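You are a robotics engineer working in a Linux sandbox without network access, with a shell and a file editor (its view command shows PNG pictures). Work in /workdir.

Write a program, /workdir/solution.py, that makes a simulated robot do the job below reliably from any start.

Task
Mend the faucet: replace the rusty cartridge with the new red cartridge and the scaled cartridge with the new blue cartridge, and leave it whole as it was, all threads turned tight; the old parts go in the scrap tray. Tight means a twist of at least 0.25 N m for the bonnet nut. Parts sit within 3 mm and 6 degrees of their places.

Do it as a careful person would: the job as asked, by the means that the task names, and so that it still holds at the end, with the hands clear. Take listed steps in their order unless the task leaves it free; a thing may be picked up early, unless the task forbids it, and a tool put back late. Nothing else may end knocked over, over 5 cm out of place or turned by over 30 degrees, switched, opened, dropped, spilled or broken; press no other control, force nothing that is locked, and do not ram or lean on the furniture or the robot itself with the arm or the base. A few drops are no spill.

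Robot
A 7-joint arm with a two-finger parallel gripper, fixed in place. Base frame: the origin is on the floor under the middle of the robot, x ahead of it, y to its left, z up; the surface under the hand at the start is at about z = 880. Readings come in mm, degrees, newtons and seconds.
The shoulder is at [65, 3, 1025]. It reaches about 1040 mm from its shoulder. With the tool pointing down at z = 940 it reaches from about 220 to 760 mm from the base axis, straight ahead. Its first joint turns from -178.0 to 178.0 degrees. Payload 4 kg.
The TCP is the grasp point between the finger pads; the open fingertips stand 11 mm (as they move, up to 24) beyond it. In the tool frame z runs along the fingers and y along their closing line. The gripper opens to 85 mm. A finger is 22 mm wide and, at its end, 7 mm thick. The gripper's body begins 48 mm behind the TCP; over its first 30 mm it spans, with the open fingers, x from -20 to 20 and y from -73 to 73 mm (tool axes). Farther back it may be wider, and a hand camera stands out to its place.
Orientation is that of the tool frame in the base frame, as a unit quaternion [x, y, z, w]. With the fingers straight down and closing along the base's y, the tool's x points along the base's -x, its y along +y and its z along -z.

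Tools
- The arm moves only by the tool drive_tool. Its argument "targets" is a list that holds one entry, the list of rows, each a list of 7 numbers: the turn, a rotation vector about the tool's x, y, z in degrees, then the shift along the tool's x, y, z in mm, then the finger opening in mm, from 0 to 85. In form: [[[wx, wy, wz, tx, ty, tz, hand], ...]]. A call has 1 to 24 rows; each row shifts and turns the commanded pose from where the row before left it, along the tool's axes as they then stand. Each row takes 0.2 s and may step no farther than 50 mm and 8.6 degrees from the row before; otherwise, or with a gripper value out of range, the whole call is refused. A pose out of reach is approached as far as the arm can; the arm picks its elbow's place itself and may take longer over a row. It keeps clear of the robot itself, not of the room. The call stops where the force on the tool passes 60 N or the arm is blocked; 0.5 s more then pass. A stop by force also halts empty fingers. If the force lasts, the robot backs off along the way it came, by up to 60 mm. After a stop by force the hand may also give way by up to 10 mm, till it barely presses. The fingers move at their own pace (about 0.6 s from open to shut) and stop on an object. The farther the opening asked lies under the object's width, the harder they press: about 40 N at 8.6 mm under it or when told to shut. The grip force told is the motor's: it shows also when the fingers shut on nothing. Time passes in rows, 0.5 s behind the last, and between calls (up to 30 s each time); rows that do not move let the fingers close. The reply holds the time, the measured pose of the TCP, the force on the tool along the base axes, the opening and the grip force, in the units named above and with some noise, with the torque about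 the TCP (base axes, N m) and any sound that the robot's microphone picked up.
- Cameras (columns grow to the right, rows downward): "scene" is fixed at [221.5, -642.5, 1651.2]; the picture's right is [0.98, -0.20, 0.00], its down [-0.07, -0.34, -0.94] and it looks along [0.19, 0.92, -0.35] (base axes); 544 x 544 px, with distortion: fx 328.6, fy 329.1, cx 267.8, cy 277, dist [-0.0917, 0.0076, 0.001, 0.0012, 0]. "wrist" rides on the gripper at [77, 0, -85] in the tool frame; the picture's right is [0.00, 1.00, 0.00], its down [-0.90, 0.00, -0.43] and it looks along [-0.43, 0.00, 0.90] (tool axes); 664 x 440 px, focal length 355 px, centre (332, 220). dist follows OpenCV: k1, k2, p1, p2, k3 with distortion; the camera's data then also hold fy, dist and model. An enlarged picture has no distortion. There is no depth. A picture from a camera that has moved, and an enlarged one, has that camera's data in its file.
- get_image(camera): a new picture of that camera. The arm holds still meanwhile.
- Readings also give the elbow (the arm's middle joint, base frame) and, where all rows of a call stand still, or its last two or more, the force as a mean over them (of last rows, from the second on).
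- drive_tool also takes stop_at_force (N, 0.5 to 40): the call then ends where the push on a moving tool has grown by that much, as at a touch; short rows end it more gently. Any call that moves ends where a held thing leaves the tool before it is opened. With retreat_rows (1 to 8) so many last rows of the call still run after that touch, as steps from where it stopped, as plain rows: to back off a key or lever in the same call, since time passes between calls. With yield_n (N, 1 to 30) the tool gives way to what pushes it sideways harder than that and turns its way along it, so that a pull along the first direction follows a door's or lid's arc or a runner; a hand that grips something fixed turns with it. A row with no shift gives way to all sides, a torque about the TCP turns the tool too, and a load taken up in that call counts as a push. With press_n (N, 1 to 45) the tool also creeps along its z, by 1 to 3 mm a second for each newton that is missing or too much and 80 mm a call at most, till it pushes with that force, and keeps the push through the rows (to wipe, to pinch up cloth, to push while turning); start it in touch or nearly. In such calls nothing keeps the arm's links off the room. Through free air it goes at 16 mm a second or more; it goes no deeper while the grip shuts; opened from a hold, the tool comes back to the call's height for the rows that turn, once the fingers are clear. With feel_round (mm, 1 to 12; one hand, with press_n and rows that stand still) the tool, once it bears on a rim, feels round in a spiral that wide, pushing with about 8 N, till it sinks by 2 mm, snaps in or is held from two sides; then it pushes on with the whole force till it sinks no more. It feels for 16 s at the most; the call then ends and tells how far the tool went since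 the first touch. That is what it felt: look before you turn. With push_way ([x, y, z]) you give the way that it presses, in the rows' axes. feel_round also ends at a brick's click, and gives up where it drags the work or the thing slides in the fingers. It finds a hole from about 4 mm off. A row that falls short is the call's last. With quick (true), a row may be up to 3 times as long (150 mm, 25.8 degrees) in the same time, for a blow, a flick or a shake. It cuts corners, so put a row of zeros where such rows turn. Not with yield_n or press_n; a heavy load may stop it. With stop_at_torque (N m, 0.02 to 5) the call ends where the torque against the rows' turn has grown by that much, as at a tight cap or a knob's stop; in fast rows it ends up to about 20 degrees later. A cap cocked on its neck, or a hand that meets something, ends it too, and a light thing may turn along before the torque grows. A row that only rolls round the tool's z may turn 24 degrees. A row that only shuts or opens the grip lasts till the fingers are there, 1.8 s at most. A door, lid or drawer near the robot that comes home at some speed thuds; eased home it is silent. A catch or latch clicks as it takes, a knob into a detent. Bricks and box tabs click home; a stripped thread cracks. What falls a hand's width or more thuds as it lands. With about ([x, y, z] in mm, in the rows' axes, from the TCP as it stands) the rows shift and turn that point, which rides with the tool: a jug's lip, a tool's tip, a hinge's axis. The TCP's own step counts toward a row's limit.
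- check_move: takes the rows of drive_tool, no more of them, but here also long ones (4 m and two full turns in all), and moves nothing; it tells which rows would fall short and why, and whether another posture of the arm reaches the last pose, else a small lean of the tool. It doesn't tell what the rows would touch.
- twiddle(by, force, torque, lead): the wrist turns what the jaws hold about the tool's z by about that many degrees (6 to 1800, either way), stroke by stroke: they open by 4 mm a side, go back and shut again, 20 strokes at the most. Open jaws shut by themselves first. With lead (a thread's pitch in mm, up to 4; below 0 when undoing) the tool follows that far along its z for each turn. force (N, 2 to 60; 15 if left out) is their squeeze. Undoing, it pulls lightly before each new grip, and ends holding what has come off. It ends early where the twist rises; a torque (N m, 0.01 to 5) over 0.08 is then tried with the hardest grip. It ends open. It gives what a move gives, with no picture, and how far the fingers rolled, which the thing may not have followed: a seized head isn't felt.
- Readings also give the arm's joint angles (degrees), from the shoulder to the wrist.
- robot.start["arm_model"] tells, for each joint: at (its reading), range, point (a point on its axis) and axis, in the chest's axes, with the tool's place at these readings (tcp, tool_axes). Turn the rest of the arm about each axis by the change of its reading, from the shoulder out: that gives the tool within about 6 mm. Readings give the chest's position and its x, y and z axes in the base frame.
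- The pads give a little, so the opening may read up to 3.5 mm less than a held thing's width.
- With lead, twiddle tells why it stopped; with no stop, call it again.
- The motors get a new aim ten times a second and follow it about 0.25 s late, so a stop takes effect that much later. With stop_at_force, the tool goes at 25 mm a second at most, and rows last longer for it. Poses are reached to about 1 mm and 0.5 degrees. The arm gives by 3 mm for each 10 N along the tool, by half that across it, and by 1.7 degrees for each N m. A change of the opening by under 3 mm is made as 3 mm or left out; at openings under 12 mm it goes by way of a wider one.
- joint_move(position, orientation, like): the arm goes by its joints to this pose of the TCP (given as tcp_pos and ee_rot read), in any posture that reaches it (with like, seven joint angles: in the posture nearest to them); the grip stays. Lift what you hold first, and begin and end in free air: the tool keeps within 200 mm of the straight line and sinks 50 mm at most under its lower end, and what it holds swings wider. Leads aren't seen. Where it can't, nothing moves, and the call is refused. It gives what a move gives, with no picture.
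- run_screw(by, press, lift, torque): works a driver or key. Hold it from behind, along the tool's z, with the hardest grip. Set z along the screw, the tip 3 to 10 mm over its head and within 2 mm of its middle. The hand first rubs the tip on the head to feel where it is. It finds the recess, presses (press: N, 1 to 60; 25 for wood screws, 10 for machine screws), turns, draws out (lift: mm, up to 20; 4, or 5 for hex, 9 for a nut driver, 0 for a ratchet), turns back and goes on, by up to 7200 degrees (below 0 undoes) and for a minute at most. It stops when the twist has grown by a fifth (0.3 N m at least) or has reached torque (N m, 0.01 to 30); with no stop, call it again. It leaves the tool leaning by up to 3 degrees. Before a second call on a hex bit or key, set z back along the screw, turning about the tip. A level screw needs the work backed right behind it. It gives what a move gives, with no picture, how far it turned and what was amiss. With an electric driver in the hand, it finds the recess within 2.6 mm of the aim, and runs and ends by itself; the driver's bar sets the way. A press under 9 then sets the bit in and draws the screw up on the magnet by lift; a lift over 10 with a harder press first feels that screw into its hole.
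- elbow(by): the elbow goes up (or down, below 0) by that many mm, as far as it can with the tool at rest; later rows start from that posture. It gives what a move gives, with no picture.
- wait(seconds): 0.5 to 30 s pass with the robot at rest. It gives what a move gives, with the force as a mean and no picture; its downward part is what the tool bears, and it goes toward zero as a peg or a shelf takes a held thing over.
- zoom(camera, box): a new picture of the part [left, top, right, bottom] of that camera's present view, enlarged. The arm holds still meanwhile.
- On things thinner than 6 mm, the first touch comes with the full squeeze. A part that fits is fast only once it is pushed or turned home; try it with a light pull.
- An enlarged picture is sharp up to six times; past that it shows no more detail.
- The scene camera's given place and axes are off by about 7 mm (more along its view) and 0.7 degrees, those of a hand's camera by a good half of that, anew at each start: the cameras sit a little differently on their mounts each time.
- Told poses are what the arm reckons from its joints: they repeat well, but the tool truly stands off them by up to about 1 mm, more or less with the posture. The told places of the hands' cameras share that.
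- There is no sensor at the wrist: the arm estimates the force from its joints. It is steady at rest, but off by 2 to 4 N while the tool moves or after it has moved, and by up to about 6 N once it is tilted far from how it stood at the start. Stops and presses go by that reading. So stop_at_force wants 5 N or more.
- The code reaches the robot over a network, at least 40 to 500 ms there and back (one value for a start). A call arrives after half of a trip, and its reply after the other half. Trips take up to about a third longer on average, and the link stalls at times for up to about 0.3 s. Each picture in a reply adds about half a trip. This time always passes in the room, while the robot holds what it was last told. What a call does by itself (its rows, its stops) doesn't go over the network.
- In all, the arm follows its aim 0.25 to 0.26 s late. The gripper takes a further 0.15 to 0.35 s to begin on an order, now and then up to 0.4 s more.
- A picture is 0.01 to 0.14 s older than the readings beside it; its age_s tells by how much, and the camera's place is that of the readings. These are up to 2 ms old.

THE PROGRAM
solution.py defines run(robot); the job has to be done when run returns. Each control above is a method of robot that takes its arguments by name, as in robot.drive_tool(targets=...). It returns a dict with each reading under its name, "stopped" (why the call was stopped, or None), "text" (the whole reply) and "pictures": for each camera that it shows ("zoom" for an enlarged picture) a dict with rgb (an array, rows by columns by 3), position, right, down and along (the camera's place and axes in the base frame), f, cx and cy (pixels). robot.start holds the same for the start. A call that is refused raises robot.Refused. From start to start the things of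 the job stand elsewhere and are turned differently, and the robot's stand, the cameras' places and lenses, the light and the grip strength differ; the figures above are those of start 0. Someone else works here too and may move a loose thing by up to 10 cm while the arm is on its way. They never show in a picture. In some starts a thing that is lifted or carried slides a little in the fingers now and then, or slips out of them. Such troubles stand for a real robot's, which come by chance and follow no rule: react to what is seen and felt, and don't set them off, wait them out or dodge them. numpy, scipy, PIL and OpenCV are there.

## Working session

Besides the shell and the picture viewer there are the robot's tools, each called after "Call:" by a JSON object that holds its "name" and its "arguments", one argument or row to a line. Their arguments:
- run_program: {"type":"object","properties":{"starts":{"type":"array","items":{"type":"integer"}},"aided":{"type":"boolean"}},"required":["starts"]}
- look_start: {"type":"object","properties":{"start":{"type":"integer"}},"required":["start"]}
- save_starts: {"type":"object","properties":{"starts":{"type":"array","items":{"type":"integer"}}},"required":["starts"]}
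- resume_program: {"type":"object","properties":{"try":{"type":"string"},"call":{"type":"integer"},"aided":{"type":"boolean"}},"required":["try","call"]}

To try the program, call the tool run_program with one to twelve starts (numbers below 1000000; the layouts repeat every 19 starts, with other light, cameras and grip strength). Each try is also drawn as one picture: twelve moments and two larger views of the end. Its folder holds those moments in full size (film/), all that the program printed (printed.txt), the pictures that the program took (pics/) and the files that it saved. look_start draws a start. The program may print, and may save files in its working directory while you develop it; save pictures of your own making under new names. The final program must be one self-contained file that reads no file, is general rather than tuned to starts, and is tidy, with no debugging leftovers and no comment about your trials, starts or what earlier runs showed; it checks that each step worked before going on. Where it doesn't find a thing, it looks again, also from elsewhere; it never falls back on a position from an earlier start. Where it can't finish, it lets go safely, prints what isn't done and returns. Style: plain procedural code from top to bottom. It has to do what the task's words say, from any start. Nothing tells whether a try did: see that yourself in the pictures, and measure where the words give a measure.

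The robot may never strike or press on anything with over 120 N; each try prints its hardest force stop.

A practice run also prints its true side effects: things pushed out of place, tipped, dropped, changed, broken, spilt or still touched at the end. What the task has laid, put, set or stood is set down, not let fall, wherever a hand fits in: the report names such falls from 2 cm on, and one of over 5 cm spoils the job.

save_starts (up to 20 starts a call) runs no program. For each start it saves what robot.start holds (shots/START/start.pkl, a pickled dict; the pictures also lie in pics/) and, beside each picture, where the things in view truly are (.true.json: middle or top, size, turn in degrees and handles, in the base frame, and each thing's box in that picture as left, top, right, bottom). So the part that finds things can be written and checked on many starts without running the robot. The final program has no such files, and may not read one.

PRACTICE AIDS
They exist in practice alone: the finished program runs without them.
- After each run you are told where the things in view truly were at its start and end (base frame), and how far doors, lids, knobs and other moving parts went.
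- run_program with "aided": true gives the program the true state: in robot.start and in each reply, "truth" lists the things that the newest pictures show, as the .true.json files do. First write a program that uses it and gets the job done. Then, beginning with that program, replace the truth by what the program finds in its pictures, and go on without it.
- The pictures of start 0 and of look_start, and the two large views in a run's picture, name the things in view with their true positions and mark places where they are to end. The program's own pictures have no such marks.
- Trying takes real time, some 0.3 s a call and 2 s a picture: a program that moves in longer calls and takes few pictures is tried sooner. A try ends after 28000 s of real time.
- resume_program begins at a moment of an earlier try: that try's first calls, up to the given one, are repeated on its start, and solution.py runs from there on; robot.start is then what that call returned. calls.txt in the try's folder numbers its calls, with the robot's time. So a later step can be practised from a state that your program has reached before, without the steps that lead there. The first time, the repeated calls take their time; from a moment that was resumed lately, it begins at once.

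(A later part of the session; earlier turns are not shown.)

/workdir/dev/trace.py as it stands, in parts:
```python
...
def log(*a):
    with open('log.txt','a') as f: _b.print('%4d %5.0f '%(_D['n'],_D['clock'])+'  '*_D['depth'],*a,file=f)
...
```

```bash
cd /workdir; cat > dev/lg.sh <<'E'
#!/bin/bash
# compact log
grep -vE "^.{11} *(travel|fit_standing|best_grasp|parking_goals|free_sweep|check_valve|put_down|pick_up)|force on the tool changed" /workdir/runs/$1/log.txt | sed -E 's/ +/ /g; s/drive_tool//; s/ax0.0\/0.0//g; s/cartridge/cart/g; s/bonnet //g' | cut -c1-${2:-200}
E
chmod +x dev/lg.sh; dev/lg.sh 022_start0 | head -120
```

```text
 0 0 measure_faucet
 41 65 fit_mount [15] -> 0.62 eye [ 76.82 0.03 -85.14] off [-0.58 -0.83 0. ] mount [-0.2 -0.21 -0.67 0.37 -1.04 -0.76] bench 880.00 [ 531.18 174.78 1023.5 ] [ 327.85 174.66 1023.5 ] 
 46 72 feel_to [ 531.18 174.78 1035.5 ] -> False at [ 532. 174.5 1047.5] F [1.4 1.6 1.7] 
 49 76 fit_mount [15] -> 0.62 eye [ 76.82 0.03 -85.14] off [-0.58 -0.83 0. ] mount [-0.2 -0.21 -0.67 0.37 -1.04 -0.76] bench 880.00 [ 531.18 174.78 1023.5 ] [ 327.85 174.66 1023.5 ] 
 50 76 fit_tray {} -> ([729.52 154.72 895. ] 4) 
 53 79 fit_tray {} -> ([721.52 174.72 895. ] 8) 
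 53 79 find_cart red cart [249.54 134.61 880. ]
 57 84 sight red cart 14 -> ([367.41 51.79 880. ] ) T[368.0, 52.0, 915.0] yaw35.0 tilt0 z[880.0, 949.0] 
 57 84 find_cart blue cart [249.54 134.61 880. ]
 59 84 sight blue cart 14 -> ([290.58 79.95 880. ] ) T[291.0, 80.0, 915.0] yaw96.0 tilt0 z[880.0, 949.0] 
 59 84 bring hot handle bench
 64 93 sight hot handle 10 -> ([531.06 174.35 995. ] ax0.4/0.0) T[553.0, 175.0, 1009.0] yaw180.0 tilt0 z[995.0, 1024.0] 
 66 96 sight hot handle 6 -> ([530.68 174.97 995. ] ax0.1/0.0) T[553.0, 175.0, 1009.0] yaw180.0 tilt0 z[995.0, 1024.0] 
 70 102 feel_to [ 531.18 174.78 1021. ] ax0.4/0.0 -> True at [ 531.1 175.2 1020.9] F [ 1.2 0.3 -1.2] 
 73 105 check_hold hot handle -> (0.48 [ 0.03 0.07 24.71] ax-0.2/0.5) hold [ 0.02 0. 26.1 ] pitch 0.1 | p [ 531.53 174.94 1020.8 ] ax0.5/0.4 T[553.0, 175.0, 1009.0] yaw-180.0 tilt0 z[995.0, 1024.0] 
 74 108 >  {} stop: ['heard: pop'] [ 530.9 174.1 1053.1] F [ 0.9 2.1 -2.2] Tz -0.1 w 28.3 
 78 113 check_hold hot handle -> (0.65 [-0.63 -0.25 25.31] ax1.0/0.3) hold [ 0.02 0. 26.1 ] pitch 0.1 | p [530.24 55.7 919.21] ax-60.1/0.4 T[541.0, 37.0, 908.0] yaw119.0 tilt0 z[894.0, 922.0] 
 81 117 feel_to [529.69 54.93 901.1 ] ax-60.0/0.4 -> False at [529.3 54.9 905.6] F [-0.2 1.9 -1.3] 
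 87 123 sight hot handle 14 -> ([529.39 55.28 880. ] ax-60.4/0.0) T[540.0, 36.0, 894.0] yaw120.0 tilt0 z[880.0, 908.0] 
 91 128 sight hot nut 10 -> ([530.88 175.64 957. ] ) T[532.0, 175.0, 970.0] yaw-180.0 tilt0 z[957.0, 983.0] 
 93 132 sight hot nut 10 -> ([531.15 174.35 957. ] ) T[532.0, 175.0, 970.0] yaw-180.0 tilt0 z[957.0, 983.0] 
 93 132 turn_nut hot 1100
 99 146 feel_to [531.18 174.78 981.5 ] -> True at [530.8 175.2 982.2] F [ 0.8 1.6 -0.4] 
 105 156 roll 265.00 14 1.50 -> (265.28 False) 
 108 164 roll -265.28 22 -> (266.30 False) 
 114 174 roll 265.00 14 1.50 -> (264.92 False) 
 117 181 roll -264.92 22 -> (265.13 False) 
 120 189 roll 265.00 14 1.50 -> (265.02 False) 
 123 196 roll -265.02 22 -> (265.17 False) 
 129 206 roll 265.00 14 1.50 -> (265.17 False) 
 132 213 roll -265.17 22 -> (265.64 False) 
 138 220 roll 39.61 14 1.50 -> (39.49 False) 
 141 224 turn_nut -> False 
 141 224 bring hot nut bench
 145 230 sight hot nut 10 -> ([531.47 174.63 961.5 ] ) T[532.0, 175.0, 974.0] yaw-158.0 tilt0 z[961.0, 987.0] 
 147 232 sight hot nut 6 -> ([531.45 174.08 961.5 ] ) T[532.0, 175.0, 974.0] yaw-158.0 tilt0 z[961.0, 987.0] 
 151 239 feel_to [531.18 174.78 986. ] ax90.0/0.0 -> True at [530.8 175.3 985.4] F [ 2.2 1.1 -1.2] 
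 156 244 check_hold hot nut -> (0.66 [ 0.38 -0. 23.07] ax90.0/1.4) hold [ 0.12 0. 24.4 ] pitch -0.3 | p [530.96 174.96 985.76] ax90.1/0.3 T[531.0, 175.0, 974.0] yaw-158.0 tilt1 z[961.0, 988.0] 
 157 245 feel_to [530.96 174.96 993.76] ax90.0/0.0 -> True at [530.5 174.7 993.9] F [ 2.1 1.4 -1.8] 
 162 253 check_hold hot nut -> (0.82 [ 0.23 0. 23.16] ax90.0/0.3) hold [ 0.12 0. 24.4 ] pitch -0.3 | p [449.86 55.28 918.23] ax60.0/0.4 T[450.0, 55.0, 907.0] yaw168.0 tilt1 z[893.0, 920.0] 
 167 259 feel_to [449.66 54.71 899.4 ] ax60.0/0.4 -> False at [449.8 55.3 904.6] F [ 0.1 1.6 -0.9] 
 173 264 sight hot nut 14 -> ([449.76 55.2 880. ] ax-30.0/0.0) T[450.0, 55.0, 893.0] yaw168.0 tilt0 z[880.0, 906.0] 
 173 264 bring rusty cart tray
 176 269 fit_tray {} -> ([717.52 162.72 895. ] 8) 
 179 272 sight rusty cart 10 -> ([531.02 174.62 944. ] ) T[532.0, 175.0, 979.0] yaw-180.0 tilt0 z[944.0, 1013.0] 
 182 274 sight rusty cart 6 -> ([531.17 174.26 944. ] ) T[532.0, 175.0, 979.0] yaw-180.0 tilt0 z[944.0, 1013.0] 
 186 280 feel_to [ 531.18 174.78 1005.5 ] ax80.0/0.0 -> True at [ 530.3 175.7 1005.4] F [ 1.7 1.6 -0.7] 
 190 284 check_hold rusty cart -> (0.48 [ 0.02 -0. 62.44] ax79.8/1.4) hold [-0.23 0. 61.4 ] pitch 0.3 | p [ 531.23 174.97 1005.48] ax79.9/0.4 T[532.0, 175.0, 979.0] yaw180.0 tilt0 z[944.0, 1013.0] 
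 195 290 check_hold rusty cart -> (0.67 [-0.43 -0. 60.31] ax79.8/0.9) hold [-0.23 0. 61.4 ] pitch 0.3 | p [703.71 124.78 983.45] ax119.8/0.6 T[704.0, 125.0, 956.0] yaw-140.0 tilt0 z[922.0, 991.0] 
 199 297 feel_to [704.64 124.38 940.4 ] ax119.8/0.4 -> False at [704.9 124.2 945.8] F [1. 1.6 0.4] 
 205 303 sight rusty cart 14 -> ([705.33 124.59 884. ] ax40.0/0.0) T[706.0, 125.0, 919.0] yaw-140.0 tilt0 z[884.0, 953.0] 
 205 303 bring red cart hot
 208 308 sight red cart 14 -> ([367.22 51.66 880. ] ) T[368.0, 52.0, 915.0] yaw35.0 tilt0 z[880.0, 949.0] 
 215 316 find_ports red cart -> None spin 126.0 T[368.0, 52.0, 915.0] yaw35.0 tilt0 z[880.0, 949.0] 
 218 318 sight red cart 6 -> ([366.71 52.32 880. ] ax126.0/0.0) T[368.0, 52.0, 915.0] yaw35.0 tilt0 z[880.0, 949.0] 
 222 324 feel_to [366.71 52.32 941.5 ] ax-34.0/0.0 -> True at [366.4 52.3 939.7] F [ 1.6 -0.1 -0.9] 
 228 330 check_hold red cart -> (0.70 [-0.07 -0. 60.94] ax-160.3/0.3) hold [-0.25 -0. 61.7 ] pitch 0.0 | p [366.8 51.69 941.51] ax-34.3/0.4 T[368.0, 52.0, 915.0] yaw35.0 tilt1 z[880.0, 950.0] 
 233 336 check_hold red cart -> (0.63 [ 0. -0. 59.76] ax-160.3/1.3) hold [-0.25 -0. 61.7 ] pitch 0.0 | p [ 531.32 175.25 1046.41] ax-68.1/0.6 T[532.0, 175.0, 1020.0] yaw1.0 tilt1 z[985.0, 1055.0] 
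 237 343 feel_to [ 531. 174.5 1000.7] ax-68.3/0.3 -> False at [ 530.8 174.7 1005.5] F [ 1.3 2.4 -1.1] 
 238 346 >  {'press_n': 15} stop: [] [ 531.1 174.8 1005.4] F [-1.3 2.3 13.7] Tz -0.09 w 9.6 
 244 352 sight red cart 10 -> ([531.64 174.6 944. ] ax92.0/0.0) T[532.0, 175.0, 979.0] yaw2.0 tilt0 z[944.0, 1013.0] 
 244 352 bring hot nut hot
 248 356 sight hot nut 14 -> ([449.82 55.66 880. ] ax-30.0/0.0) T[450.0, 55.0, 893.0] yaw168.0 tilt0 z[880.0, 906.0] 
 251 359 sight hot nut 6 -> ([449.91 55.98 880. ] ax-30.0/0.0) T[450.0, 55.0, 893.0] yaw168.0 tilt0 z[880.0, 906.0] 
 252 362 feel_to [449.91 55.98 904.5 ] ax-80.0/0.0 -> True at [449.8 56.1 904. ] F [ 2.3 1.8 -0.7] 
 255 365 check_hold hot nut -> (0.83 [ 0.67 0. 22.83] ax-50.0/0.4) hold [ 0.32 -0. 23.9 ] pitch -0.2 | p [449.89 56.18 904.03] ax-80.0/0.2 T[450.0, 55.0, 893.0] yaw168.0 tilt0 z[880.0, 906.0] 
 256 366 feel_to [449.89 56.18 912.03] ax-80.0/0.0 -> True at [449.5 56.2 912.5] F [ 1.4 3. -4.3] 
 261 372 check_hold hot nut -> (0.69 [ 1.2 -0. 22.51] ax-50.0/0.2) hold [ 0.32 -0. 23.9 ] pitch -0.2 | p [ 530.9 174.77 1049.95] ax-65.0/0.4 T[531.0, 174.0, 1039.0] yaw-177.0 tilt0 z[1026.0, 1052.0] 
 264 380 feel_to [531.13 175.04 980.4 ] ax-65.0/0.2 -> False at [530.9 175.3 985.5] F [ 2.9 3.5 -0.3] 
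 269 384 sight hot nut 10 -> ([531.24 175. 961.5 ] ax-15.0/0.0) T[532.0, 175.0, 974.0] yaw-176.0 tilt0 z[961.0, 987.0] 
 269 384 turn_nut hot -1800
 275 398 feel_to [531.18 174.78 986. ] -> True at [531.1 174.6 986.2] F [1.9 1.8 0.6] 
 280 409 roll -265.00 10 1.50 -> (265.43 False) 
 283 416 roll 265.43 22 -> (265.43 False) 
 291 429 roll -265.00 10 1.50 -> (264.92 False) 
 294 436 roll 264.92 22 -> (265.02 False) 
 302 459 roll -265.00 3.40 1.50 -> (264.81 False) 
 305 466 roll 264.81 22 -> (265.02 False) 
 315 492 roll -265.00 3.40 1.50 -> (265.17 False) 
 318 499 roll 265.17 22 -> (265.28 False) 
 324 508 >  {'stop_at_torque': 0.5} stop: stopped in row 12: the torque grew by the amount asked; the commanded [] [530.9 175.5 981.2] F [ 2.2 5.1 -0.6] Tz -0.65 w 41.5 
 324 508 roll -265.00 3.40 1.50 -> (36.67 True) 
 327 512 roll 36.67 22 -> (36.82 False) 
 333 519 >  {'stop_at_torque': 0.5} stop: stopped in row 3: the torque grew by the amount asked; the commanded p [] [530.7 175.2 981.3] F [2. 3.6 1.2] Tz -0.44 w 41.5 
 333 519 roll -265.00 3.40 1.50 -> (6.77 True) 
 336 523 turn_nut -> True 
 339 524 sight hot nut 10 -> ([531.25 174.25 957. ] ax-15.0/0.0) T[532.0, 175.0, 970.0] yaw174.0 tilt0 z[957.0, 983.0] 
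 339 524 bring hot handle hot
 342 527 sight hot handle 14 -> ([528.7 54.38 880. ] ax-60.6/0.0) T[540.0, 36.0, 894.0] yaw120.0 tilt0 z[880.0, 908.0] 
 345 534 sight hot handle 6 -> ([528.84 54.34 880. ] ax-60.5/0.0) T[540.0, 36.0, 894.0] yaw120.0 tilt0 z[880.0, 908.0] 
 348 538 feel_to [528.84 54.34 906. ] ax-60.6/0.0 -> True at [528.8 54. 905.7] F [0.5 1.8 0.1] 
 351 542 check_hold hot handle -> (0.63 [-0.16 0.09 25.27] ax-0.4/0.4) hold [-0.07 -0. 25.7 ] pitch -0.2 | p [528.97 53.95 905.9 ] ax-60.5/0.1 T[540.0, 36.0, 894.0] yaw120.0 tilt0 z[880.0, 908.0] 
 356 548 check_hold hot handle -> (0.55 [-0.97 -0.12 26.44] ax0.4/0.2) hold [-0.07 -0. 25.7 ] pitch -0.2 | p [ 530.91 174.11 1053.04] ax-0.3/0.5 T[553.0, 175.0, 1042.0] yaw-180.0 tilt0 z[1027.0, 1056.
 361 555 feel_to [ 531.33 174.84 1015.7 ] ax0.0/0.2 -> False at [ 531.4 174.8 1022.2] F [1.8 1.6 1.3] 
 362 558 >  {'press_n': 20} stop: [] [ 531.5 175. 1022. ] F [ 2.3 -0.2 17.9] Tz 0.05 w 28.3 
 363 560 >  {'press_n': 32} stop: ['heard: snap'] [ 531. 174.5 1020.3] F [-0.8 -2.5 30.8] Tz 0.01 w 28.3 
 369 567 sight hot handle 10 -> ([531.09 174.68 995. ] ax0.2/0.0) T[553.0, 175.0, 1010.0] yaw-179.0 tilt0 z[995.0, 1024.0] 
 369 567 bring cold handle bench
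 375 573 sight cold handle 10 -> ([328.07 174.16 995. ] ax179.6/0.0) T[307.0, 175.0, 1009.0] yaw-180.0 tilt0 z[995.0, 1024.0] 
 377 576 sight cold handle 6 -> ([328.88 174.36 995. ] ax-180.0/0.0) T[307.0, 175.0, 1009.0] yaw-180.0 tilt0 z[995.0, 1024.0] 
 378 580 feel_to [ 327.85 174.66 1021. ] ax179.6/0.0 -> True at [ 327.6 174.4 1021. ] F [1.8 2.2 1.4] 
 381 583 check_hold cold handle -> (0.57 [-1.03 -0.17 25.9 ] ax0.7/0.2) hold [-0.31 0. 26.1 ] pitch 0.1 | p [ 327.66 174.34 1020.73] ax179.7/0.1 T[307.0, 175.0, 1009.0] yaw-180.0 tilt0 z[995.0, 1024.0
 382 585 >  {} stop: ['heard: pop'] [ 327.2 174.2 1053.4] F [ 2. 0.7 -2.3] Tz 0.08 w 28.3 
 387 595 check_hold cold handle -> (0.57 [-2. 0.14 26.38] ax-0.4/0.8) hold [-0.31 0. 26.1 ] pitch 0.1 | p [370.58 64.45 919.25] ax-59.8/0.4 T[382.0, 47.0, 908.0] yaw-59.0 tilt0 z[894.0, 922.0] 
 394 603 feel_to [369.76 64.49 901.1 ] ax-59.9/0.2 -> False at [369.9 64.7 905.6] F [-0.3 2.7 0.4] 
 401 609 sight cold handle 14 -> ([369.7 65.54 880. ] ax-59.8/0.0) T[381.0, 47.0, 894.0] yaw-60.0 tilt0 z[880.0, 908.0] 
 404 616 sight cold nut 10 -> ([327.84 174.65 957. ] ax-180.0/0.0) T[328.0, 175.0, 970.0] yaw-180.0 tilt0 z[957.0, 983.0] 
 404 616 turn_nut cold 1100
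 407 624 feel_to [327.85 174.66 981.5 ] -> True at [326.6 175. 982.1] F [2.7 0.7 2.4] 
 413 632 roll 140.00 14 1.50 -> (140.17 False) 
 416 637 roll -140.17 22 -> (140.16 False) 
 422 645 roll 140.00 14 1.50 -> (140.03 False) 
 425 650 roll -140.03 22 -> (140.14 False) 
 429 657 roll 140.00 14 1.50 -> (140.48 False) 
 432 662 roll -140.48 22 -> (140.63 False) 
 435 668 roll 140.00 14 1.50 -> (139.79 False) 
 438 673 roll -139.79 22 -> (140.16 False) 
 444 681 roll 140.00 14 1.50 -> (139.67 False) 
 447 686 roll -139.67 22 -> (139.63 False) 
 451 693 roll 140.00 14 1.50 -> (140.11 False) 
```

```bash
cd /workdir; ls; ls src dev; cat build.sh; cat src/a_head.py src/b_motion.py
```

```text
build.sh
dev
old
pics
runs
shots
solution.py
src
start0
v
dev:
data.py
e1.py
e2.py
e3.py
e4.py
e5.py
e6.py
e7.py
e8.py
e9.py
env.py
f1.py
f2.py
f3.py
f4.py
f5.py
f6.py
f7.py
f8.py
f9.py
lg.sh
lib0.py
log.py
mont.py
trace.py
v0.py
x1.py
x2.py
x3.py
x4.py

src:
a_head.py
b_motion.py
c_clear.py
d_camera.py
e_fit.py
f_faucet.py
g_find.py
h_carry.py
i_screw.py
z_run.py
#!/bin/bash
cd /workdir; cat src/[a-z]_*.py "$@" > solution.py; python3 -m pyflakes solution.py 2>/dev/null; python3 -c "import solution"; wc -l solution.py
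"""Mend the faucet: swap both cartridges, tighten the nuts, put the handles back.

Lengths are in mm and angles in degrees, in the robot's base frame. A hand's yaw is the
direction of the tool's x axis, which is the side that carries the camera. A part has a foot
(the middle of its underside) and axes: z runs up through it, x along its lever or its ports.
"""
import cv2
import numpy as np
from scipy.optimize import least_squares, minimize
from scipy.spatial.transform import Rotation

UP = np.array([0.0, 0.0, 1.0])

# The arm.
SHOULDER = np.array([60.0, 0.0, 1025.0])
ARM_REACH = 722.0           # shoulder to wrist centre, short of the stretched arm
NEAREST = 175.0             # from the first joint's axis to the TCP
HAND_LENGTH = 310.0         # wrist centre to TCP
ROLL_RANGE = 155.0          # of the last joint, with a reserve
TIP = 24.0                  # shut fingertips beyond the TCP

# The faucet. Heights count from the bench.
VALVE_SPACING = 203.2
CAP_HEIGHT = 143.5
CAP_RADIUS = 9.5
THREAD_PITCH = 1.5
THREAD_LENGTH = 4.5
TIGHT_TORQUE = 0.5
TRAY_HALF = (55.0, 75.0)
TRAY_FLOOR = 4.0
TRAY_HEIGHT = 30.0

# Kinds of part: a stack of drums (from, to, radius) with further circles (height, radius) on it,
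# the foot's height on the valve, and the TCP's height and the opening when it is gripped.
SEAT = {'drums': [(0, 25.3, 16.5)], 'circles': [(26, 12.65), (24.3, 11.4)], 'top': 26, 'seated': 64}
CARTRIDGE = {'drums': [(1, 25.6, 11), (25.6, 34.2, 15), (35, 68, 4.75)], 'circles': [(69.2, 3.5), (7.5, 11.25)],
             'top': 69, 'seated': 64, 'grip': 61.5, 'width': 9.6, 'open': 30}
NUT = {'drums': [(0.8, 25.3, 21.35)], 'circles': [(25.5, 5.5)],
       'top': 26, 'seated': 77, 'grip': 24.5, 'width': 42.8, 'open': 58}
HANDLE = {'drums': [(0.6, 24, 14.45)], 'circles': [(27.4, 12), (28.1, CAP_RADIUS)],
          'lever': np.array([(15, 6.2, 23), (58.5, 4.6, 23), (58.5, -4.6, 23), (15, -6.2, 23)]),
          'top': 28.5, 'seated': 115, 'grip': 26, 'width': 28.3, 'open': 46}

S = {}                      # latest readings and all that has been found so far


class Trouble(Exception):
    """A step that went wrong."""


# ---------------------------------------------------------------- geometry

def wrap(angle, period=360.0):
    return (angle + period / 2) % period - period / 2


def heading(angle):
    angle = np.radians(angle)
    return np.stack([np.cos(angle), np.sin(angle), 0 * angle], -1)


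def bearing(vector):
    return np.degrees(np.arctan2(vector[1], vector[0]))


def azimuth(point):
    return bearing(point - SHOULDER)


def at_height(point, z):
    return np.array([point[0], point[1], z], float)


def apart(a, b):
    """Distance as seen from above."""
    return float(np.hypot(a[0] - b[0], a[1] - b[1]))


def unit(vector):
    return vector / max(np.linalg.norm(vector), 1e-9)


def turn(rotvec):
    return Rotation.from_rotvec(rotvec, degrees=True).as_matrix()


def angle_between(axes, other):
    return np.degrees(Rotation.from_matrix(axes.T @ other).magnitude())


def swing(a, b):
    """Rotation vector of the shortest turn from direction a to direction b."""
    axis = np.cross(a, b)
    return unit(axis) * np.degrees(np.arctan2(np.linalg.norm(axis), a @ b))


def hand_axes(yaw, lean=(0.0, 0.0, 0.0)):
    """Tool axes for fingers down at this yaw, then leant by a rotation vector."""
    return turn(lean) @ np.column_stack([heading(yaw), heading(yaw - 90), -UP])


def yaw_and_lean(axes):
    lean = swing(-UP, axes[:, 2])
    return bearing(turn(-lean) @ axes[:, 0]), lean


def fingertip(width):
    """How far the fingertips stand beyond the TCP at this opening."""
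    return TIP - 13 * (max(width, 0) / 85) ** 2.4


def ceiling(point, axes):
    """Highest TCP over this point that the arm reaches with these tool axes."""
    wrist = point - HAND_LENGTH * axes[:, 2]
    room = ARM_REACH ** 2 - apart(wrist, SHOULDER) ** 2
    return SHOULDER[2] + np.sign(room) * np.sqrt(abs(room)) + HAND_LENGTH * axes[2, 2]


def last_joint(point, axes):
    """About where the last joint stands for this pose."""
    return wrap(yaw_and_lean(axes)[0] - azimuth(point))


def reachable(point, axes):
    near = min(apart(point, SHOULDER), apart(point - HAND_LENGTH * axes[:, 2], SHOULDER))
    return point[2] <= ceiling(point, axes) and near >= NEAREST and abs(last_joint(point, axes)) <= ROLL_RANGE


# ---------------------------------------------------------------- motion

def note(reply):
    S['p'] = np.array(reply['tcp_pos'], float)
    S['R'] = Rotation.from_quat(reply['ee_rot']).as_matrix()
    S['force'] = np.array(reply['force'], float)
    S['width'] = reply['grip_width']
    S['joints'] = np.array(reply['joint angles'], float)
    return reply


def drive(rows, **options):
    """Send rows of turn and shift with the present grip, until they end or are stopped."""
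    rows = [[float(x) for x in row] + [float(S['grip'])] for row in rows]
    for first in range(0, len(rows), 24):
        reply = note(S['robot'].drive_tool(targets=[rows[first:first + 24]], **options))
        if S['held'] and S['width'] < S['held']['shape']['width'] - 5:
            part, S['held'] = S['held'], None
            part.update(place='lost', foot=S['p'])
            raise Trouble(f"the {part['name']} slipped out of the fingers")
        if reply['stopped']:
            break
    return reply


def rest(rows=2):
    return drive([[0] * 6] * rows)


def poses_between(p0, R0, p1, R1, step=40.0):
    """Poses along a straight line; the hand rolls the way that keeps the last joint in range."""
    (yaw0, lean0), (yaw1, lean1) = yaw_and_lean(R0), yaw_and_lean(R1)
    roll = last_joint(p1, R1) - last_joint(p0, R0) + wrap(azimuth(p1) - azimuth(p0))
    if abs(wrap(roll)) < 10:
        roll = wrap(roll)
    count = int(max(1, np.ceil(np.linalg.norm(p1 - p0) / step),
                    np.ceil((abs(roll) + np.linalg.norm(lean1 - lean0)) / 8.2)))
    return [(p0 + (p1 - p0) * k, hand_axes(yaw0 + roll * k, lean0 + (lean1 - lean0) * k))
            for k in np.arange(1, count + 1) / count]


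def follow(poses, **options):
    """Drive through these poses, with further ones put in where a step is too long."""
    rows, p, R = [], S['p'], S['R']
    for goal in poses:
        for q, Q in poses_between(p, R, *goal, step=45.0):
            rows.append([*Rotation.from_matrix(R.T @ Q).as_rotvec(degrees=True), *(R.T @ (q - p))])
            p, R = q, Q
    return drive(rows, **options)


def move(p, R=None, step=30.0, **options):
    R = S['R'] if R is None else R
    return follow(poses_between(S['p'], S['R'], np.array(p, float), R, step), **options)


def settle(p, R):
    """Take out what error is left from a pose."""
    for _ in range(3):
        if np.linalg.norm(S['p'] - p) < 0.6 and angle_between(S['R'], R) < 0.4:
            break
        move(p, R)


def feel_to(p, R=None, force=7):
    """Move slowly till something is in the way twice at the same place. Tells whether the point was reached."""
    for attempt in range(6):
        before = S['p']
        if not move(p, R, step=4, stop_at_force=force)['stopped']:
            return True
        if attempt and np.linalg.norm(S['p'] - before) < 0.8:
            break
    return False


def roll(angle, rate, lead=0.0, **options):
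    """Roll the hand, anticlockwise as seen from above, rising by `lead` a turn. Tells how far, and if it stopped."""
    count = int(np.ceil(abs(angle) / rate))
    before = yaw_and_lean(S['R'])[0]
    reply = drive([[0, 0, -angle / count, 0, 0, -lead * angle / count / 360]] * count, **options)
    return abs(angle / 2 + wrap(yaw_and_lean(S['R'])[0] - before - angle / 2)), bool(reply['stopped'])


def set_grip(opening):
    """Open or shut, wait till the fingers stand, and tell their opening."""
    S['grip'] = opening
    rest(1)
    for _ in range(5):
        before = S['width']
        rest(2)
        if abs(S['width'] - before) < 0.6:
            break
    return S['width']


def swing_to(p, R):
    """Go there by the joints, into the plain posture with the elbow on top."""
    like = [azimuth(p), 10, 0, 75, 0, 95, last_joint(p, R)]
    note(S['robot'].joint_move(position=[float(x) for x in p], like=[float(x) for x in like],
                               orientation=[float(x) for x in Rotation.from_matrix(R).as_quat()]))
```

```bash
cd /workdir; cat src/c_clear.py src/d_camera.py src/e_fit.py
```

```text
# ---------------------------------------------------------------- keeping clear

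def faucet_line():
    return bearing(S['valves']['hot']['seat']['foot'] - S['valves']['cold']['seat']['foot'])


def on_faucet(along, front, height=0.0):
    """A point counted from the middle between the valves: towards the hot one, to the front and up."""
    middle = sum(valve['seat']['foot'] for valve in S['valves'].values()) / 2
    line = faucet_line()
    return at_height(middle, S['bench'] + height) + along * heading(line) + front * heading(line + 90)


def block(a, b, radius, top, bottom=0.0):
    """An obstacle: seen from above, all that lies within the radius of the line from a to b."""
    return [a[0], a[1], b[0], b[1], radius, bottom, top]


def rods(shape):
    """The shape as round rods: both ends, in its own axes, and the radius."""
    found = [(low * UP, high * UP, radius) for low, high, radius in shape['drums'][:-1]]
    low, _, radius = shape['drums'][-1]
    found.append((low * UP, shape['top'] * UP, radius))
    if 'lever' in shape:
        found.append((np.array([15, 0, 21]), np.array([55, 0, 21]), 5.5))
    return found


def obstacles(without=()):
    """The faucet, the tray and the parts as blocks, and a wall where the working space ends."""
    bench = S['bench']
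    blocks = [block(on_faucet(-128, front), on_faucet(128, front), 16, bench + 66) for front in (-30, 0, 30)]
    blocks.append(block(on_faucet(655, -500), on_faucet(655, 500), 300, bench + 330))
    blocks.append(block(on_faucet(0, 0), on_faucet(0, 0), 18, bench + 95))
    arch = [on_faucet(0, 42 - 42 * np.cos(angle), 161 + 42 * np.sin(angle)) for angle in np.linspace(0, np.pi, 7)]
    spout = [on_faucet(0, 0, 95)] + arch + [on_faucet(0, 84, 148)]
    blocks += [block(a, b, 9, max(a[2], b[2]) + 8, min(a[2], b[2]) - 8) for a, b in zip(spout, spout[1:])]
    if S['tray']:
        corners = [in_tray(x * TRAY_HALF[0], y * TRAY_HALF[1]) for x, y in ((1, 1), (1, -1), (-1, -1), (-1, 1))]
        blocks += [block(corners[k - 1], corners[k], 3, bench + TRAY_HEIGHT) for k in range(4)]
    for part in S['parts']:
        if part['place'] not in ('hand', 'lost') and not any(part is other for other in without):
            for start, end, radius in rods(part['shape']):
                a, b = part['foot'] + part['axes'] @ start, part['foot'] + part['axes'] @ end
                bulge = radius * np.hypot(*unit(b - a)[:2])
                blocks.append(block(a, b, radius, max(a[2], b[2]) + bulge, min(a[2], b[2]) - bulge))
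    return np.array(blocks, np.float32)


def distance_to(blocks, points):
    """How far the nearest of these points is from the nearest block."""
    x, y, z = np.reshape(points, (-1, 3, 1)).astype(np.float32).transpose(1, 0, 2)
    ax, ay, bx, by, radius, bottom, top = blocks.T
    dx, dy = bx - ax, by - ay
    share = np.clip(((x - ax) * dx + (y - ay) * dy) / (dx * dx + dy * dy + 1e-6), 0, 1)
    beside = np.hypot(x - ax - share * dx, y - ay - share * dy) - radius
    over = np.maximum(bottom - z, z - top)
    return float(np.where((beside > 0) & (over > 0), np.hypot(beside, over), np.maximum(beside, over)).min())


def box_points(*ranges):
    """Points on the surface of a box, given by its ranges in x, y and z."""
    steps = [np.linspace(low, high, int(np.ceil(abs(high - low) / 15)) + 1) for low, high in ranges]
    points = np.stack(np.meshgrid(*steps), -1).reshape(-1, 3)
    return points[(points[..., None] == np.array(ranges)).any((1, 2))]


def hand_points(width):
    """Fingers, body, camera and wrist as points in the tool's axes."""
    tip, inner, outer = fingertip(width), width / 2, 62 + 0.14 * width
    finger = np.vstack([box_points((-11, 11), (inner, inner + 13), (tip - 38, tip)),
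                        box_points((-19, 19), (inner + 2, inner + 36), (tip - 60, tip - 38))])
    wrist = 40 * heading(np.arange(0, 360, 24.0)) - np.arange(100, 220, 16)[:, None, None] * UP
    return np.vstack([finger, finger * [1, -1, 1], wrist.reshape(-1, 3),
                      box_points((-20, 20), (-outer, outer), (-100, tip - 60)),
                      box_points((-55, -40), (-15, 15), (-125, -85)),
                      box_points((45, 99), (-15, 15), (-128, -85)),
                      box_points((38, 82), (-52, 52), (-163, -148))])


def part_points(shape, foot, axes):
    """Points round a part that stands at this pose."""
    points = []
    for start, end, radius in rods(shape):
        ring = radius * heading(np.arange(0, 360, 30.0)) @ turn(swing(UP, unit(end - start))).T
        points += [middle + ring for middle in np.linspace(start, end, 4)]
    return foot + np.vstack(points) @ axes.T


def room(blocks, points, poses):
    """The least distance from the blocks of points that ride with the hand through these poses."""
    return min(distance_to(blocks, p + points @ R.T) for p, R in poses)


def route(p, R, floor, bulge, step):
    """Poses to rise by, to cross by no lower than `floor` and bowed aside by `bulge`, and to come down by."""
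    line = [(S['p'], S['R'])] + poses_between(S['p'], S['R'], p, R, step)
    aside = heading(90 + (bearing(p - S['p']) if apart(p, S['p']) > 20 else faucet_line()))
    across = []
    for (q, Q), share in zip(line, np.linspace(0, 1, len(line))):
        q = q + bulge * np.sin(np.pi * share) * aside
        across.append((at_height(q, min(max(q[2], floor), ceiling(q, Q))), Q))
    return poses_between(S['p'], S['R'], *across[0], step), across[1:], poses_between(*across[-1], p, R, step)


def travel(p, R):
    """Go to a pose by the lowest way that is clear, with whatever the hand holds."""
    points = hand_points(S['width'] if S['held'] else max(S['width'], S['grip']))
    if S['held']:
        points = np.vstack([points, part_points(S['held']['shape'], *S['held']['hold'])])
    blocks = obstacles()
    wanted = min(15, room(blocks, points, [(S['p'], S['R']), (p, R)]) - 1)
    floor = S['bench'] + 80 - min((points @ R[2]).min(), (points @ S['R'][2]).min())
    if apart(p, S['p']) < 5 and angle_between(R, S['R']) < 15:
        floor = S['bench']
    ways = [(rise, bulge) for rise in range(0, 211, 30) for bulge in (0, -60, 60, -120, 120)]
    best = (-np.inf, None)
    for rise, bulge in sorted(ways, key=lambda way: 1.5 * way[0] + abs(way[1])):
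        poses = sum(route(p, R, floor + rise, bulge, 14), [])
        if all(apart(q, SHOULDER) > NEAREST - 15 and q[2] > min(p[2], S['p'][2], floor) - 1 for q, _ in poses):
            best = max(best, (room(blocks, points, poses), (floor + rise, bulge)), key=lambda way: way[0])
            if best[0] >= wanted:
                break
    if best[0] < min(wanted, 4):
        raise Trouble('there is no clear way for the hand')
    for leg in route(p, R, *best[1], 30):
        if np.linalg.norm(leg[-1][0] - S['p']) > 1 or angle_between(leg[-1][1], S['R']) > 0.5:
            follow(leg)
            if np.linalg.norm(leg[-1][0] - S['p']) > 6:
                raise Trouble('the hand was held up on its way')


# ---------------------------------------------------------------- cameras

def view_of(picture):
    """A picture with its lens and its told pose."""
    p, R = np.array(picture['position'], float), np.column_stack([picture['right'], picture['down'], picture['along']])
    return {'rgb': picture['rgb'], 'dist': picture.get('dist'), 'p': p, 'R': R, 'told': (p, R),
            'f': np.array([picture['f'], picture.get('fy', picture['f'])]),
            'c': np.array([picture['cx'], picture['cy']]) - 0.5}


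def on_hand(view, p, R, mount):
    """A wrist view with the hand at this pose; the mount is a turn and a shift of the camera in its own axes."""
    axes = R @ S['eye_axes']
    return dict(view, hand=(p, R, S['width']), R=axes @ turn(mount[:3]), p=p + R @ S['eye'] + axes @ mount[3:])


def hand_in(view):
    """The hand's pose as a wrist picture tells it, which is finer than the arm's own reading."""
    R = view['told'][1] @ S['eye_axes'].T
    return view['told'][0] - S['eye_offset'] - R @ S['eye'], Rotation.from_matrix(R).as_matrix()


def wrist_view(picture):
    view = dict(view_of(picture), reading=(S['p'], S['R']))
    S['p'], S['R'] = hand_in(view)
    return on_hand(view, S['p'], S['R'], S['mount'])


def look():
    return wrist_view(S['robot'].get_image(camera='wrist')['pictures']['wrist'])


def look_from_afar():
    return view_of(S['robot'].get_image(camera='scene')['pictures']['scene'])


def look_closely(point, half):
    """An enlarged wrist picture of all within `half` mm of a point."""
    view = on_hand(S['lens'], S['p'], S['R'], S['mount'])
    size = np.array(view['rgb'].shape[1::-1])
    depth = max((point - view['p']) @ view['R'][:, 2], 1.0)
    span = size * np.clip(2 * half * view['f'][0] / depth / size[1], 1 / 6, 1)
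    corner = np.clip(project(view, point) - span / 2, 0, size - span)
    box = [int(x) for x in (*corner, *(corner + span))]
    return wrist_view(S['robot'].zoom(camera='wrist', box=box)['pictures']['zoom'])


def view_from(point, slant, distance, yaws=(), without=()):
    """Take the camera to a clear sight of the point, `slant` off the fingers' way and near one of the yaws."""
    options = []
    for lean in (0, 15):
        for farther in (0, 40, 80):
            for yaw in range(0, 360, 15):
                R = hand_axes(yaw, -lean * heading(azimuth(point) + 90))
                back = R @ [np.sin(np.radians(slant)), 0, -np.cos(np.radians(slant))]
                p = point + (distance + farther) * back - R @ S['eye']
                if reachable(p, R):
                    effort = np.linalg.norm(p - S['p']) + abs(last_joint(p, R) - last_joint(S['p'], S['R']))
                    off = min((abs(wrap(yaw - wanted)) for wanted in yaws), default=0)
                    options.append((4 * lean + farther + 0.2 * effort + 3 * off, p, R, back))
    options.sort(key=lambda option: option[0])
    blocks, others, points = obstacles(), obstacles(without), hand_points(max(S['width'], S['grip']))
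    for margin in (15, 5, -100):
        for _, p, R, back in options:
            sight_line = point + np.arange(10, distance, 8)[:, None] * back
            if distance_to(others, sight_line) > margin and room(blocks, points, [(p, R)]) > 12:
                return travel(p, R)
    raise Trouble('there is no place to look from')


def project(view, points):
    local = (np.asarray(points, float) - view['p']) @ view['R']
    xy = local[..., :2] / np.maximum(local[..., 2:], 1.0)
    if view['dist'] is not None:
        k1, k2, p1, p2, k3 = view['dist']
        x, y = np.moveaxis(np.clip(xy, -1.5, 1.5), -1, 0)
        r = x * x + y * y
        gain = 1 + r * (k1 + r * (k2 + r * k3))
        xy = np.stack([x * gain + 2 * p1 * x * y + p2 * (r + 2 * x * x),
                       y * gain + 2 * p2 * x * y + p1 * (r + 2 * y * y)], -1)
    return xy * view['f'] + view['c']


def on_plane(view, pixels, z):
    """Where the rays through these pixels meet the level z."""
    xy = (np.reshape(pixels, (-1, 2)) - view['c']) / view['f']
    if view['dist'] is not None and len(xy):
        xy = cv2.undistortPoints(xy[:, None], np.eye(3), np.asarray(view['dist'], float))[:, 0]
    rays = np.column_stack([xy, np.ones(len(xy))]) @ view['R'].T
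    points = view['p'] + rays * ((z - view['p'][2]) / np.minimum(rays[:, 2:], -1e-3))
    return points.reshape(np.shape(pixels)[:-1] + (3,))


def in_picture(view, pixels, margin=2):
    size = np.array(view['rgb'].shape[1::-1])
    return np.all((pixels >= margin) & (pixels <= size - 1 - margin), axis=-1)


def sample(image, pixels):
    flat = np.asarray(pixels, np.float32).reshape(-1, 2)
    padded = np.pad(flat, ((0, 512 - len(flat) % 512), (0, 0))).reshape(-1, 512, 2)
    values = cv2.remap(image, padded, None, cv2.INTER_LINEAR).reshape((-1,) + image.shape[2:])
    return values[:len(flat)].reshape(np.shape(pixels)[:-1] + image.shape[2:])


def level_grid(centre, half, pitch):
    """Points of a level square; rows run along y and columns along x."""
    steps = np.arange(-round(half / pitch), round(half / pitch) + 1) * pitch
    x, y = np.meshgrid(steps, steps)
    return centre + np.stack([x, y, 0 * x], -1)


def tint(rgb, colour):
    """How strongly each pixel shows the colour, whatever its brightness."""
    r, g, b = np.moveaxis(rgb.astype(np.float32), -1, 0)
    if colour == 'red':
        excess = r - g - 1.5 * np.maximum(g - b, 0) - np.maximum(b - g, 0)
    elif colour == 'blue':
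        excess = np.minimum(b - r, 2 * (b - g))
    else:
        excess = np.minimum(g - b, 4 * (r - g) + 20)
    return 3 * excess / (r + g + b + 60)


def peaks(image, floor, count, spacing=5):
    """Columns, rows and heights of the highest local maxima."""
    rows, columns = np.nonzero((image >= cv2.dilate(image, np.ones((spacing, spacing)))) & (image > floor))
    order = np.argsort(-image[rows, columns])[:count]
    return np.column_stack([columns[order], rows[order]]), image[rows[order], columns[order]]


# ---------------------------------------------------------------- fitting outlines

def edge_field(view, blur):
    """Thin edges as doubled-angle vectors, blurred so that a clear edge reads 1 along its line."""
    if 'edges' not in view:
        light = cv2.GaussianBlur(np.sqrt(view['rgb'].astype(np.float32) + 8), (0, 0), 1.2)
        dx, dy = cv2.Sobel(light, -1, 1, 0) / 8, cv2.Sobel(light, -1, 0, 1) / 8
        field = np.dstack([(dx * dx - dy * dy).mean(-1), (2 * dx * dy).mean(-1)])
        size = np.linalg.norm(field, axis=-1) + 1e-9
        half = np.arctan2(field[..., 1], field[..., 0]) / 2
        across = np.dstack([np.cos(half), np.sin(half)])
        pixels = np.dstack(np.meshgrid(np.arange(size.shape[1]), np.arange(size.shape[0])))
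        crest = (size >= sample(size, pixels + across)) & (size > sample(size, pixels - across))
        weight = crest * size / (size + 0.06 ** 2) * np.abs(across).max(-1) ** -1
        view['edges'] = {0: (field * (weight / size)[..., None]).astype(np.float32)}
    blur = round(blur * 2) / 2
    if blur not in view['edges']:
        view['edges'][blur] = cv2.GaussianBlur(view['edges'][0], (0, 0), blur) * np.float32(2.5 * blur)
    return view['edges'][blur]


def lever_edges(shape):
    """Points and tangents along the rim of the shape's lever, if it has one."""
    points, tangents = [np.zeros((0, 3))], [np.zeros((0, 3))]
    corners = shape.get('lever', ())
    for start, end in zip(corners, corners[1:]):
        points.append(np.linspace(start, end, int(np.linalg.norm(end - start) / 1.5) + 2))
        tangents.append(np.tile(unit(end - start), (len(points[-1]), 1)))
    return np.vstack(points), np.vstack(tangents)


def outline(shape, eye):
    """Points and tangents of the shape's edges that show from the eye, all in the shape's axes."""
    points, tangents = ([edges] for edges in lever_edges(shape))
    circles = list(shape['circles'])
    off_axis = max(np.hypot(eye[0], eye[1]), 1.0)
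    for low, high, radius in shape['drums']:
        circles += [(low, radius), (high, radius)]
        graze = np.degrees(np.arccos(min(radius / off_axis, 1.0)))
        heights = np.arange(low + 1, high, 2.0 * np.linalg.norm(eye) / off_axis)
        for side in (-graze, graze) if graze > 30 else ():
            points.append(radius * heading(bearing(eye) + side) + heights[:, None] * UP)
            tangents.append(np.tile(UP, (len(heights), 1)))
    for height, radius in circles:
        ring = heading(np.linspace(0, 360, int(radius * 2.5) + 12, endpoint=False))
        if shape is HANDLE and height == shape['drums'][-1][1]:         # its shoulder is rounded
            ring = ring[ring @ unit(eye * [1, 1, 0]) < 0.25 + (eye[2] > 0.97 * np.linalg.norm(eye))]
        points.append(radius * ring + height * UP)
        tangents.append(np.cross(UP, ring))
    points, tangents = np.vstack(points), np.vstack(tangents)
    sight = (eye - points) / np.linalg.norm(eye - points, axis=1, keepdims=True)
    rays = points[:, None] + np.arange(0.8, 75, 1.2)[:, None] * sight[:, None]
    out = np.hypot(rays[..., 0], rays[..., 1])
    shows = np.ones(len(points), bool)
    for low, high, radius in shape['drums']:
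        shows &= ~((out < radius - 0.25) & (rays[..., 2] > low + 0.1) & (rays[..., 2] < high - 0.1)).any(1)
    return points[shows], tangents[shows]


def in_sight(view, points):
    """Which points lie in the picture and not behind the hand's own fingers."""
    p, R, width = view['hand']
    eye, local = (view['p'] - p) @ R, (points - p) @ R
    rays = local[:, None] + np.linspace(0, 0.9, 60)[:, None] * (eye - local)[:, None]
    x, y, z = np.abs(rays[..., 0]), np.abs(rays[..., 1]) - width / 2, rays[..., 2] - fingertip(width)
    pad = (x < 12) & (y > -0.5) & (y < 15) & (z < 1)
    link = (x < 20) & (y > 2) & (y < 45) & (z < -36)
    return in_picture(view, project(view, points), 4) & ~(pad | link).any(1)


def seen_outline(view, shape, foot, axes):
    """The outline in the base frame, as far as it is in sight."""
    points, tangents = outline(shape, (view['p'] - foot) @ axes)
    points, tangents = foot + points @ axes.T, tangents @ axes.T
    shows = in_sight(view, points)
    return points[shows], tangents[shows]


def agreement(view, points, tangents, slack):
    """Share of an outline that lies on edges of its own direction, within about `slack` mm."""
    pixels = project(view, points)
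    along = project(view, points + 0.5 * tangents) - pixels
    x, y = along[..., 0], along[..., 1]
    wanted = np.stack([y * y - x * x, -2 * x * y], -1) / (x * x + y * y + 1e-9)[..., None]
    depth = (points.reshape(-1, 3).mean(0) - view['p']) @ view['R'][:, 2]
    field = edge_field(view, np.clip(slack * view['f'][0] / max(depth, 50), 1, 12))
    return np.clip((sample(field, pixels) * wanted).sum(-1), -0.5, 1).mean(-1)


def fit_shift(view, shape, foot, axes, reach, plane=np.eye(3)):
    """Slide the shape, in the plane of two axes, to where it roughly fits best: share, foot and axes."""
    points, tangents = seen_outline(view, shape, foot, axes)
    if len(points) < 30:
        return 0.0, foot, axes
    pitch = max(0.75, reach / 16)
    shifts = level_grid(np.zeros(3), reach, pitch).reshape(-1, 3) @ plane.T
    shares = agreement(view, points + shifts[:, None], tangents, 0.7 * pitch)
    return float(shares.max()), foot + shifts[shares.argmax()], axes


def fit_finely(view, shape, foot, axes, shifts, turns=()):
    """Refine a pose along some directions and about some axes: share, foot and axes."""
    share, count = 0.0, len(shifts)
    shifts, turns = np.reshape(shifts, (-1, 3)), np.reshape(turns, (-1, 3))
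    for slack in (0.6, 0.3):
        points, tangents = seen_outline(view, shape, foot, axes)
        if len(points) < 30:
            return 0.0, foot, axes
        middle = points.mean(0)

        def misfit(x):
            Q = turn(2 * x[count:] @ turns)
            return -agreement(view, middle + x[:count] @ shifts + (points - middle) @ Q.T, tangents @ Q.T, slack)

        simplex = slack * np.eye(count + len(turns) + 1, count + len(turns), -1)
        best = minimize(misfit, simplex[0], method='Nelder-Mead',
                        options={'initial_simplex': simplex, 'xatol': 0.03, 'fatol': 1e-3})
        Q = turn(2 * best.x[count:] @ turns)
        share, foot, axes = -best.fun, middle + best.x[:count] @ shifts + Q @ (foot - middle), Q @ axes
    return share, foot, axes


def fit_lever(view, foot, axes, reach):
    """The handle's axes, spun by up to `reach` to where its lever shows."""
    points, tangents = lever_edges(HANDLE)
    spun = np.array([axes @ turn(angle * UP) for angle in np.arange(-reach, reach + 0.5, 1.0)]).transpose(0, 2, 1)
    return spun[agreement(view, foot + points @ spun, tangents @ spun, 0.6).argmax()].T


def fit_standing(view, shape, foot, axes, reach):
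    """Fit a part that stands upright within reach of where it is thought to be: share, foot and axes."""
    level = np.eye(3)[:2]
    if shape is HANDLE:
        hub = {key: shape[key] for key in ('drums', 'circles')}
        foot = fit_shift(view, hub, foot, axes, reach)[1]
        return fit_finely(view, shape, foot, fit_lever(view, foot, axes, 180), level, [UP])
    return fit_finely(view, shape, *fit_shift(view, shape, foot, axes, reach)[1:], level)
```

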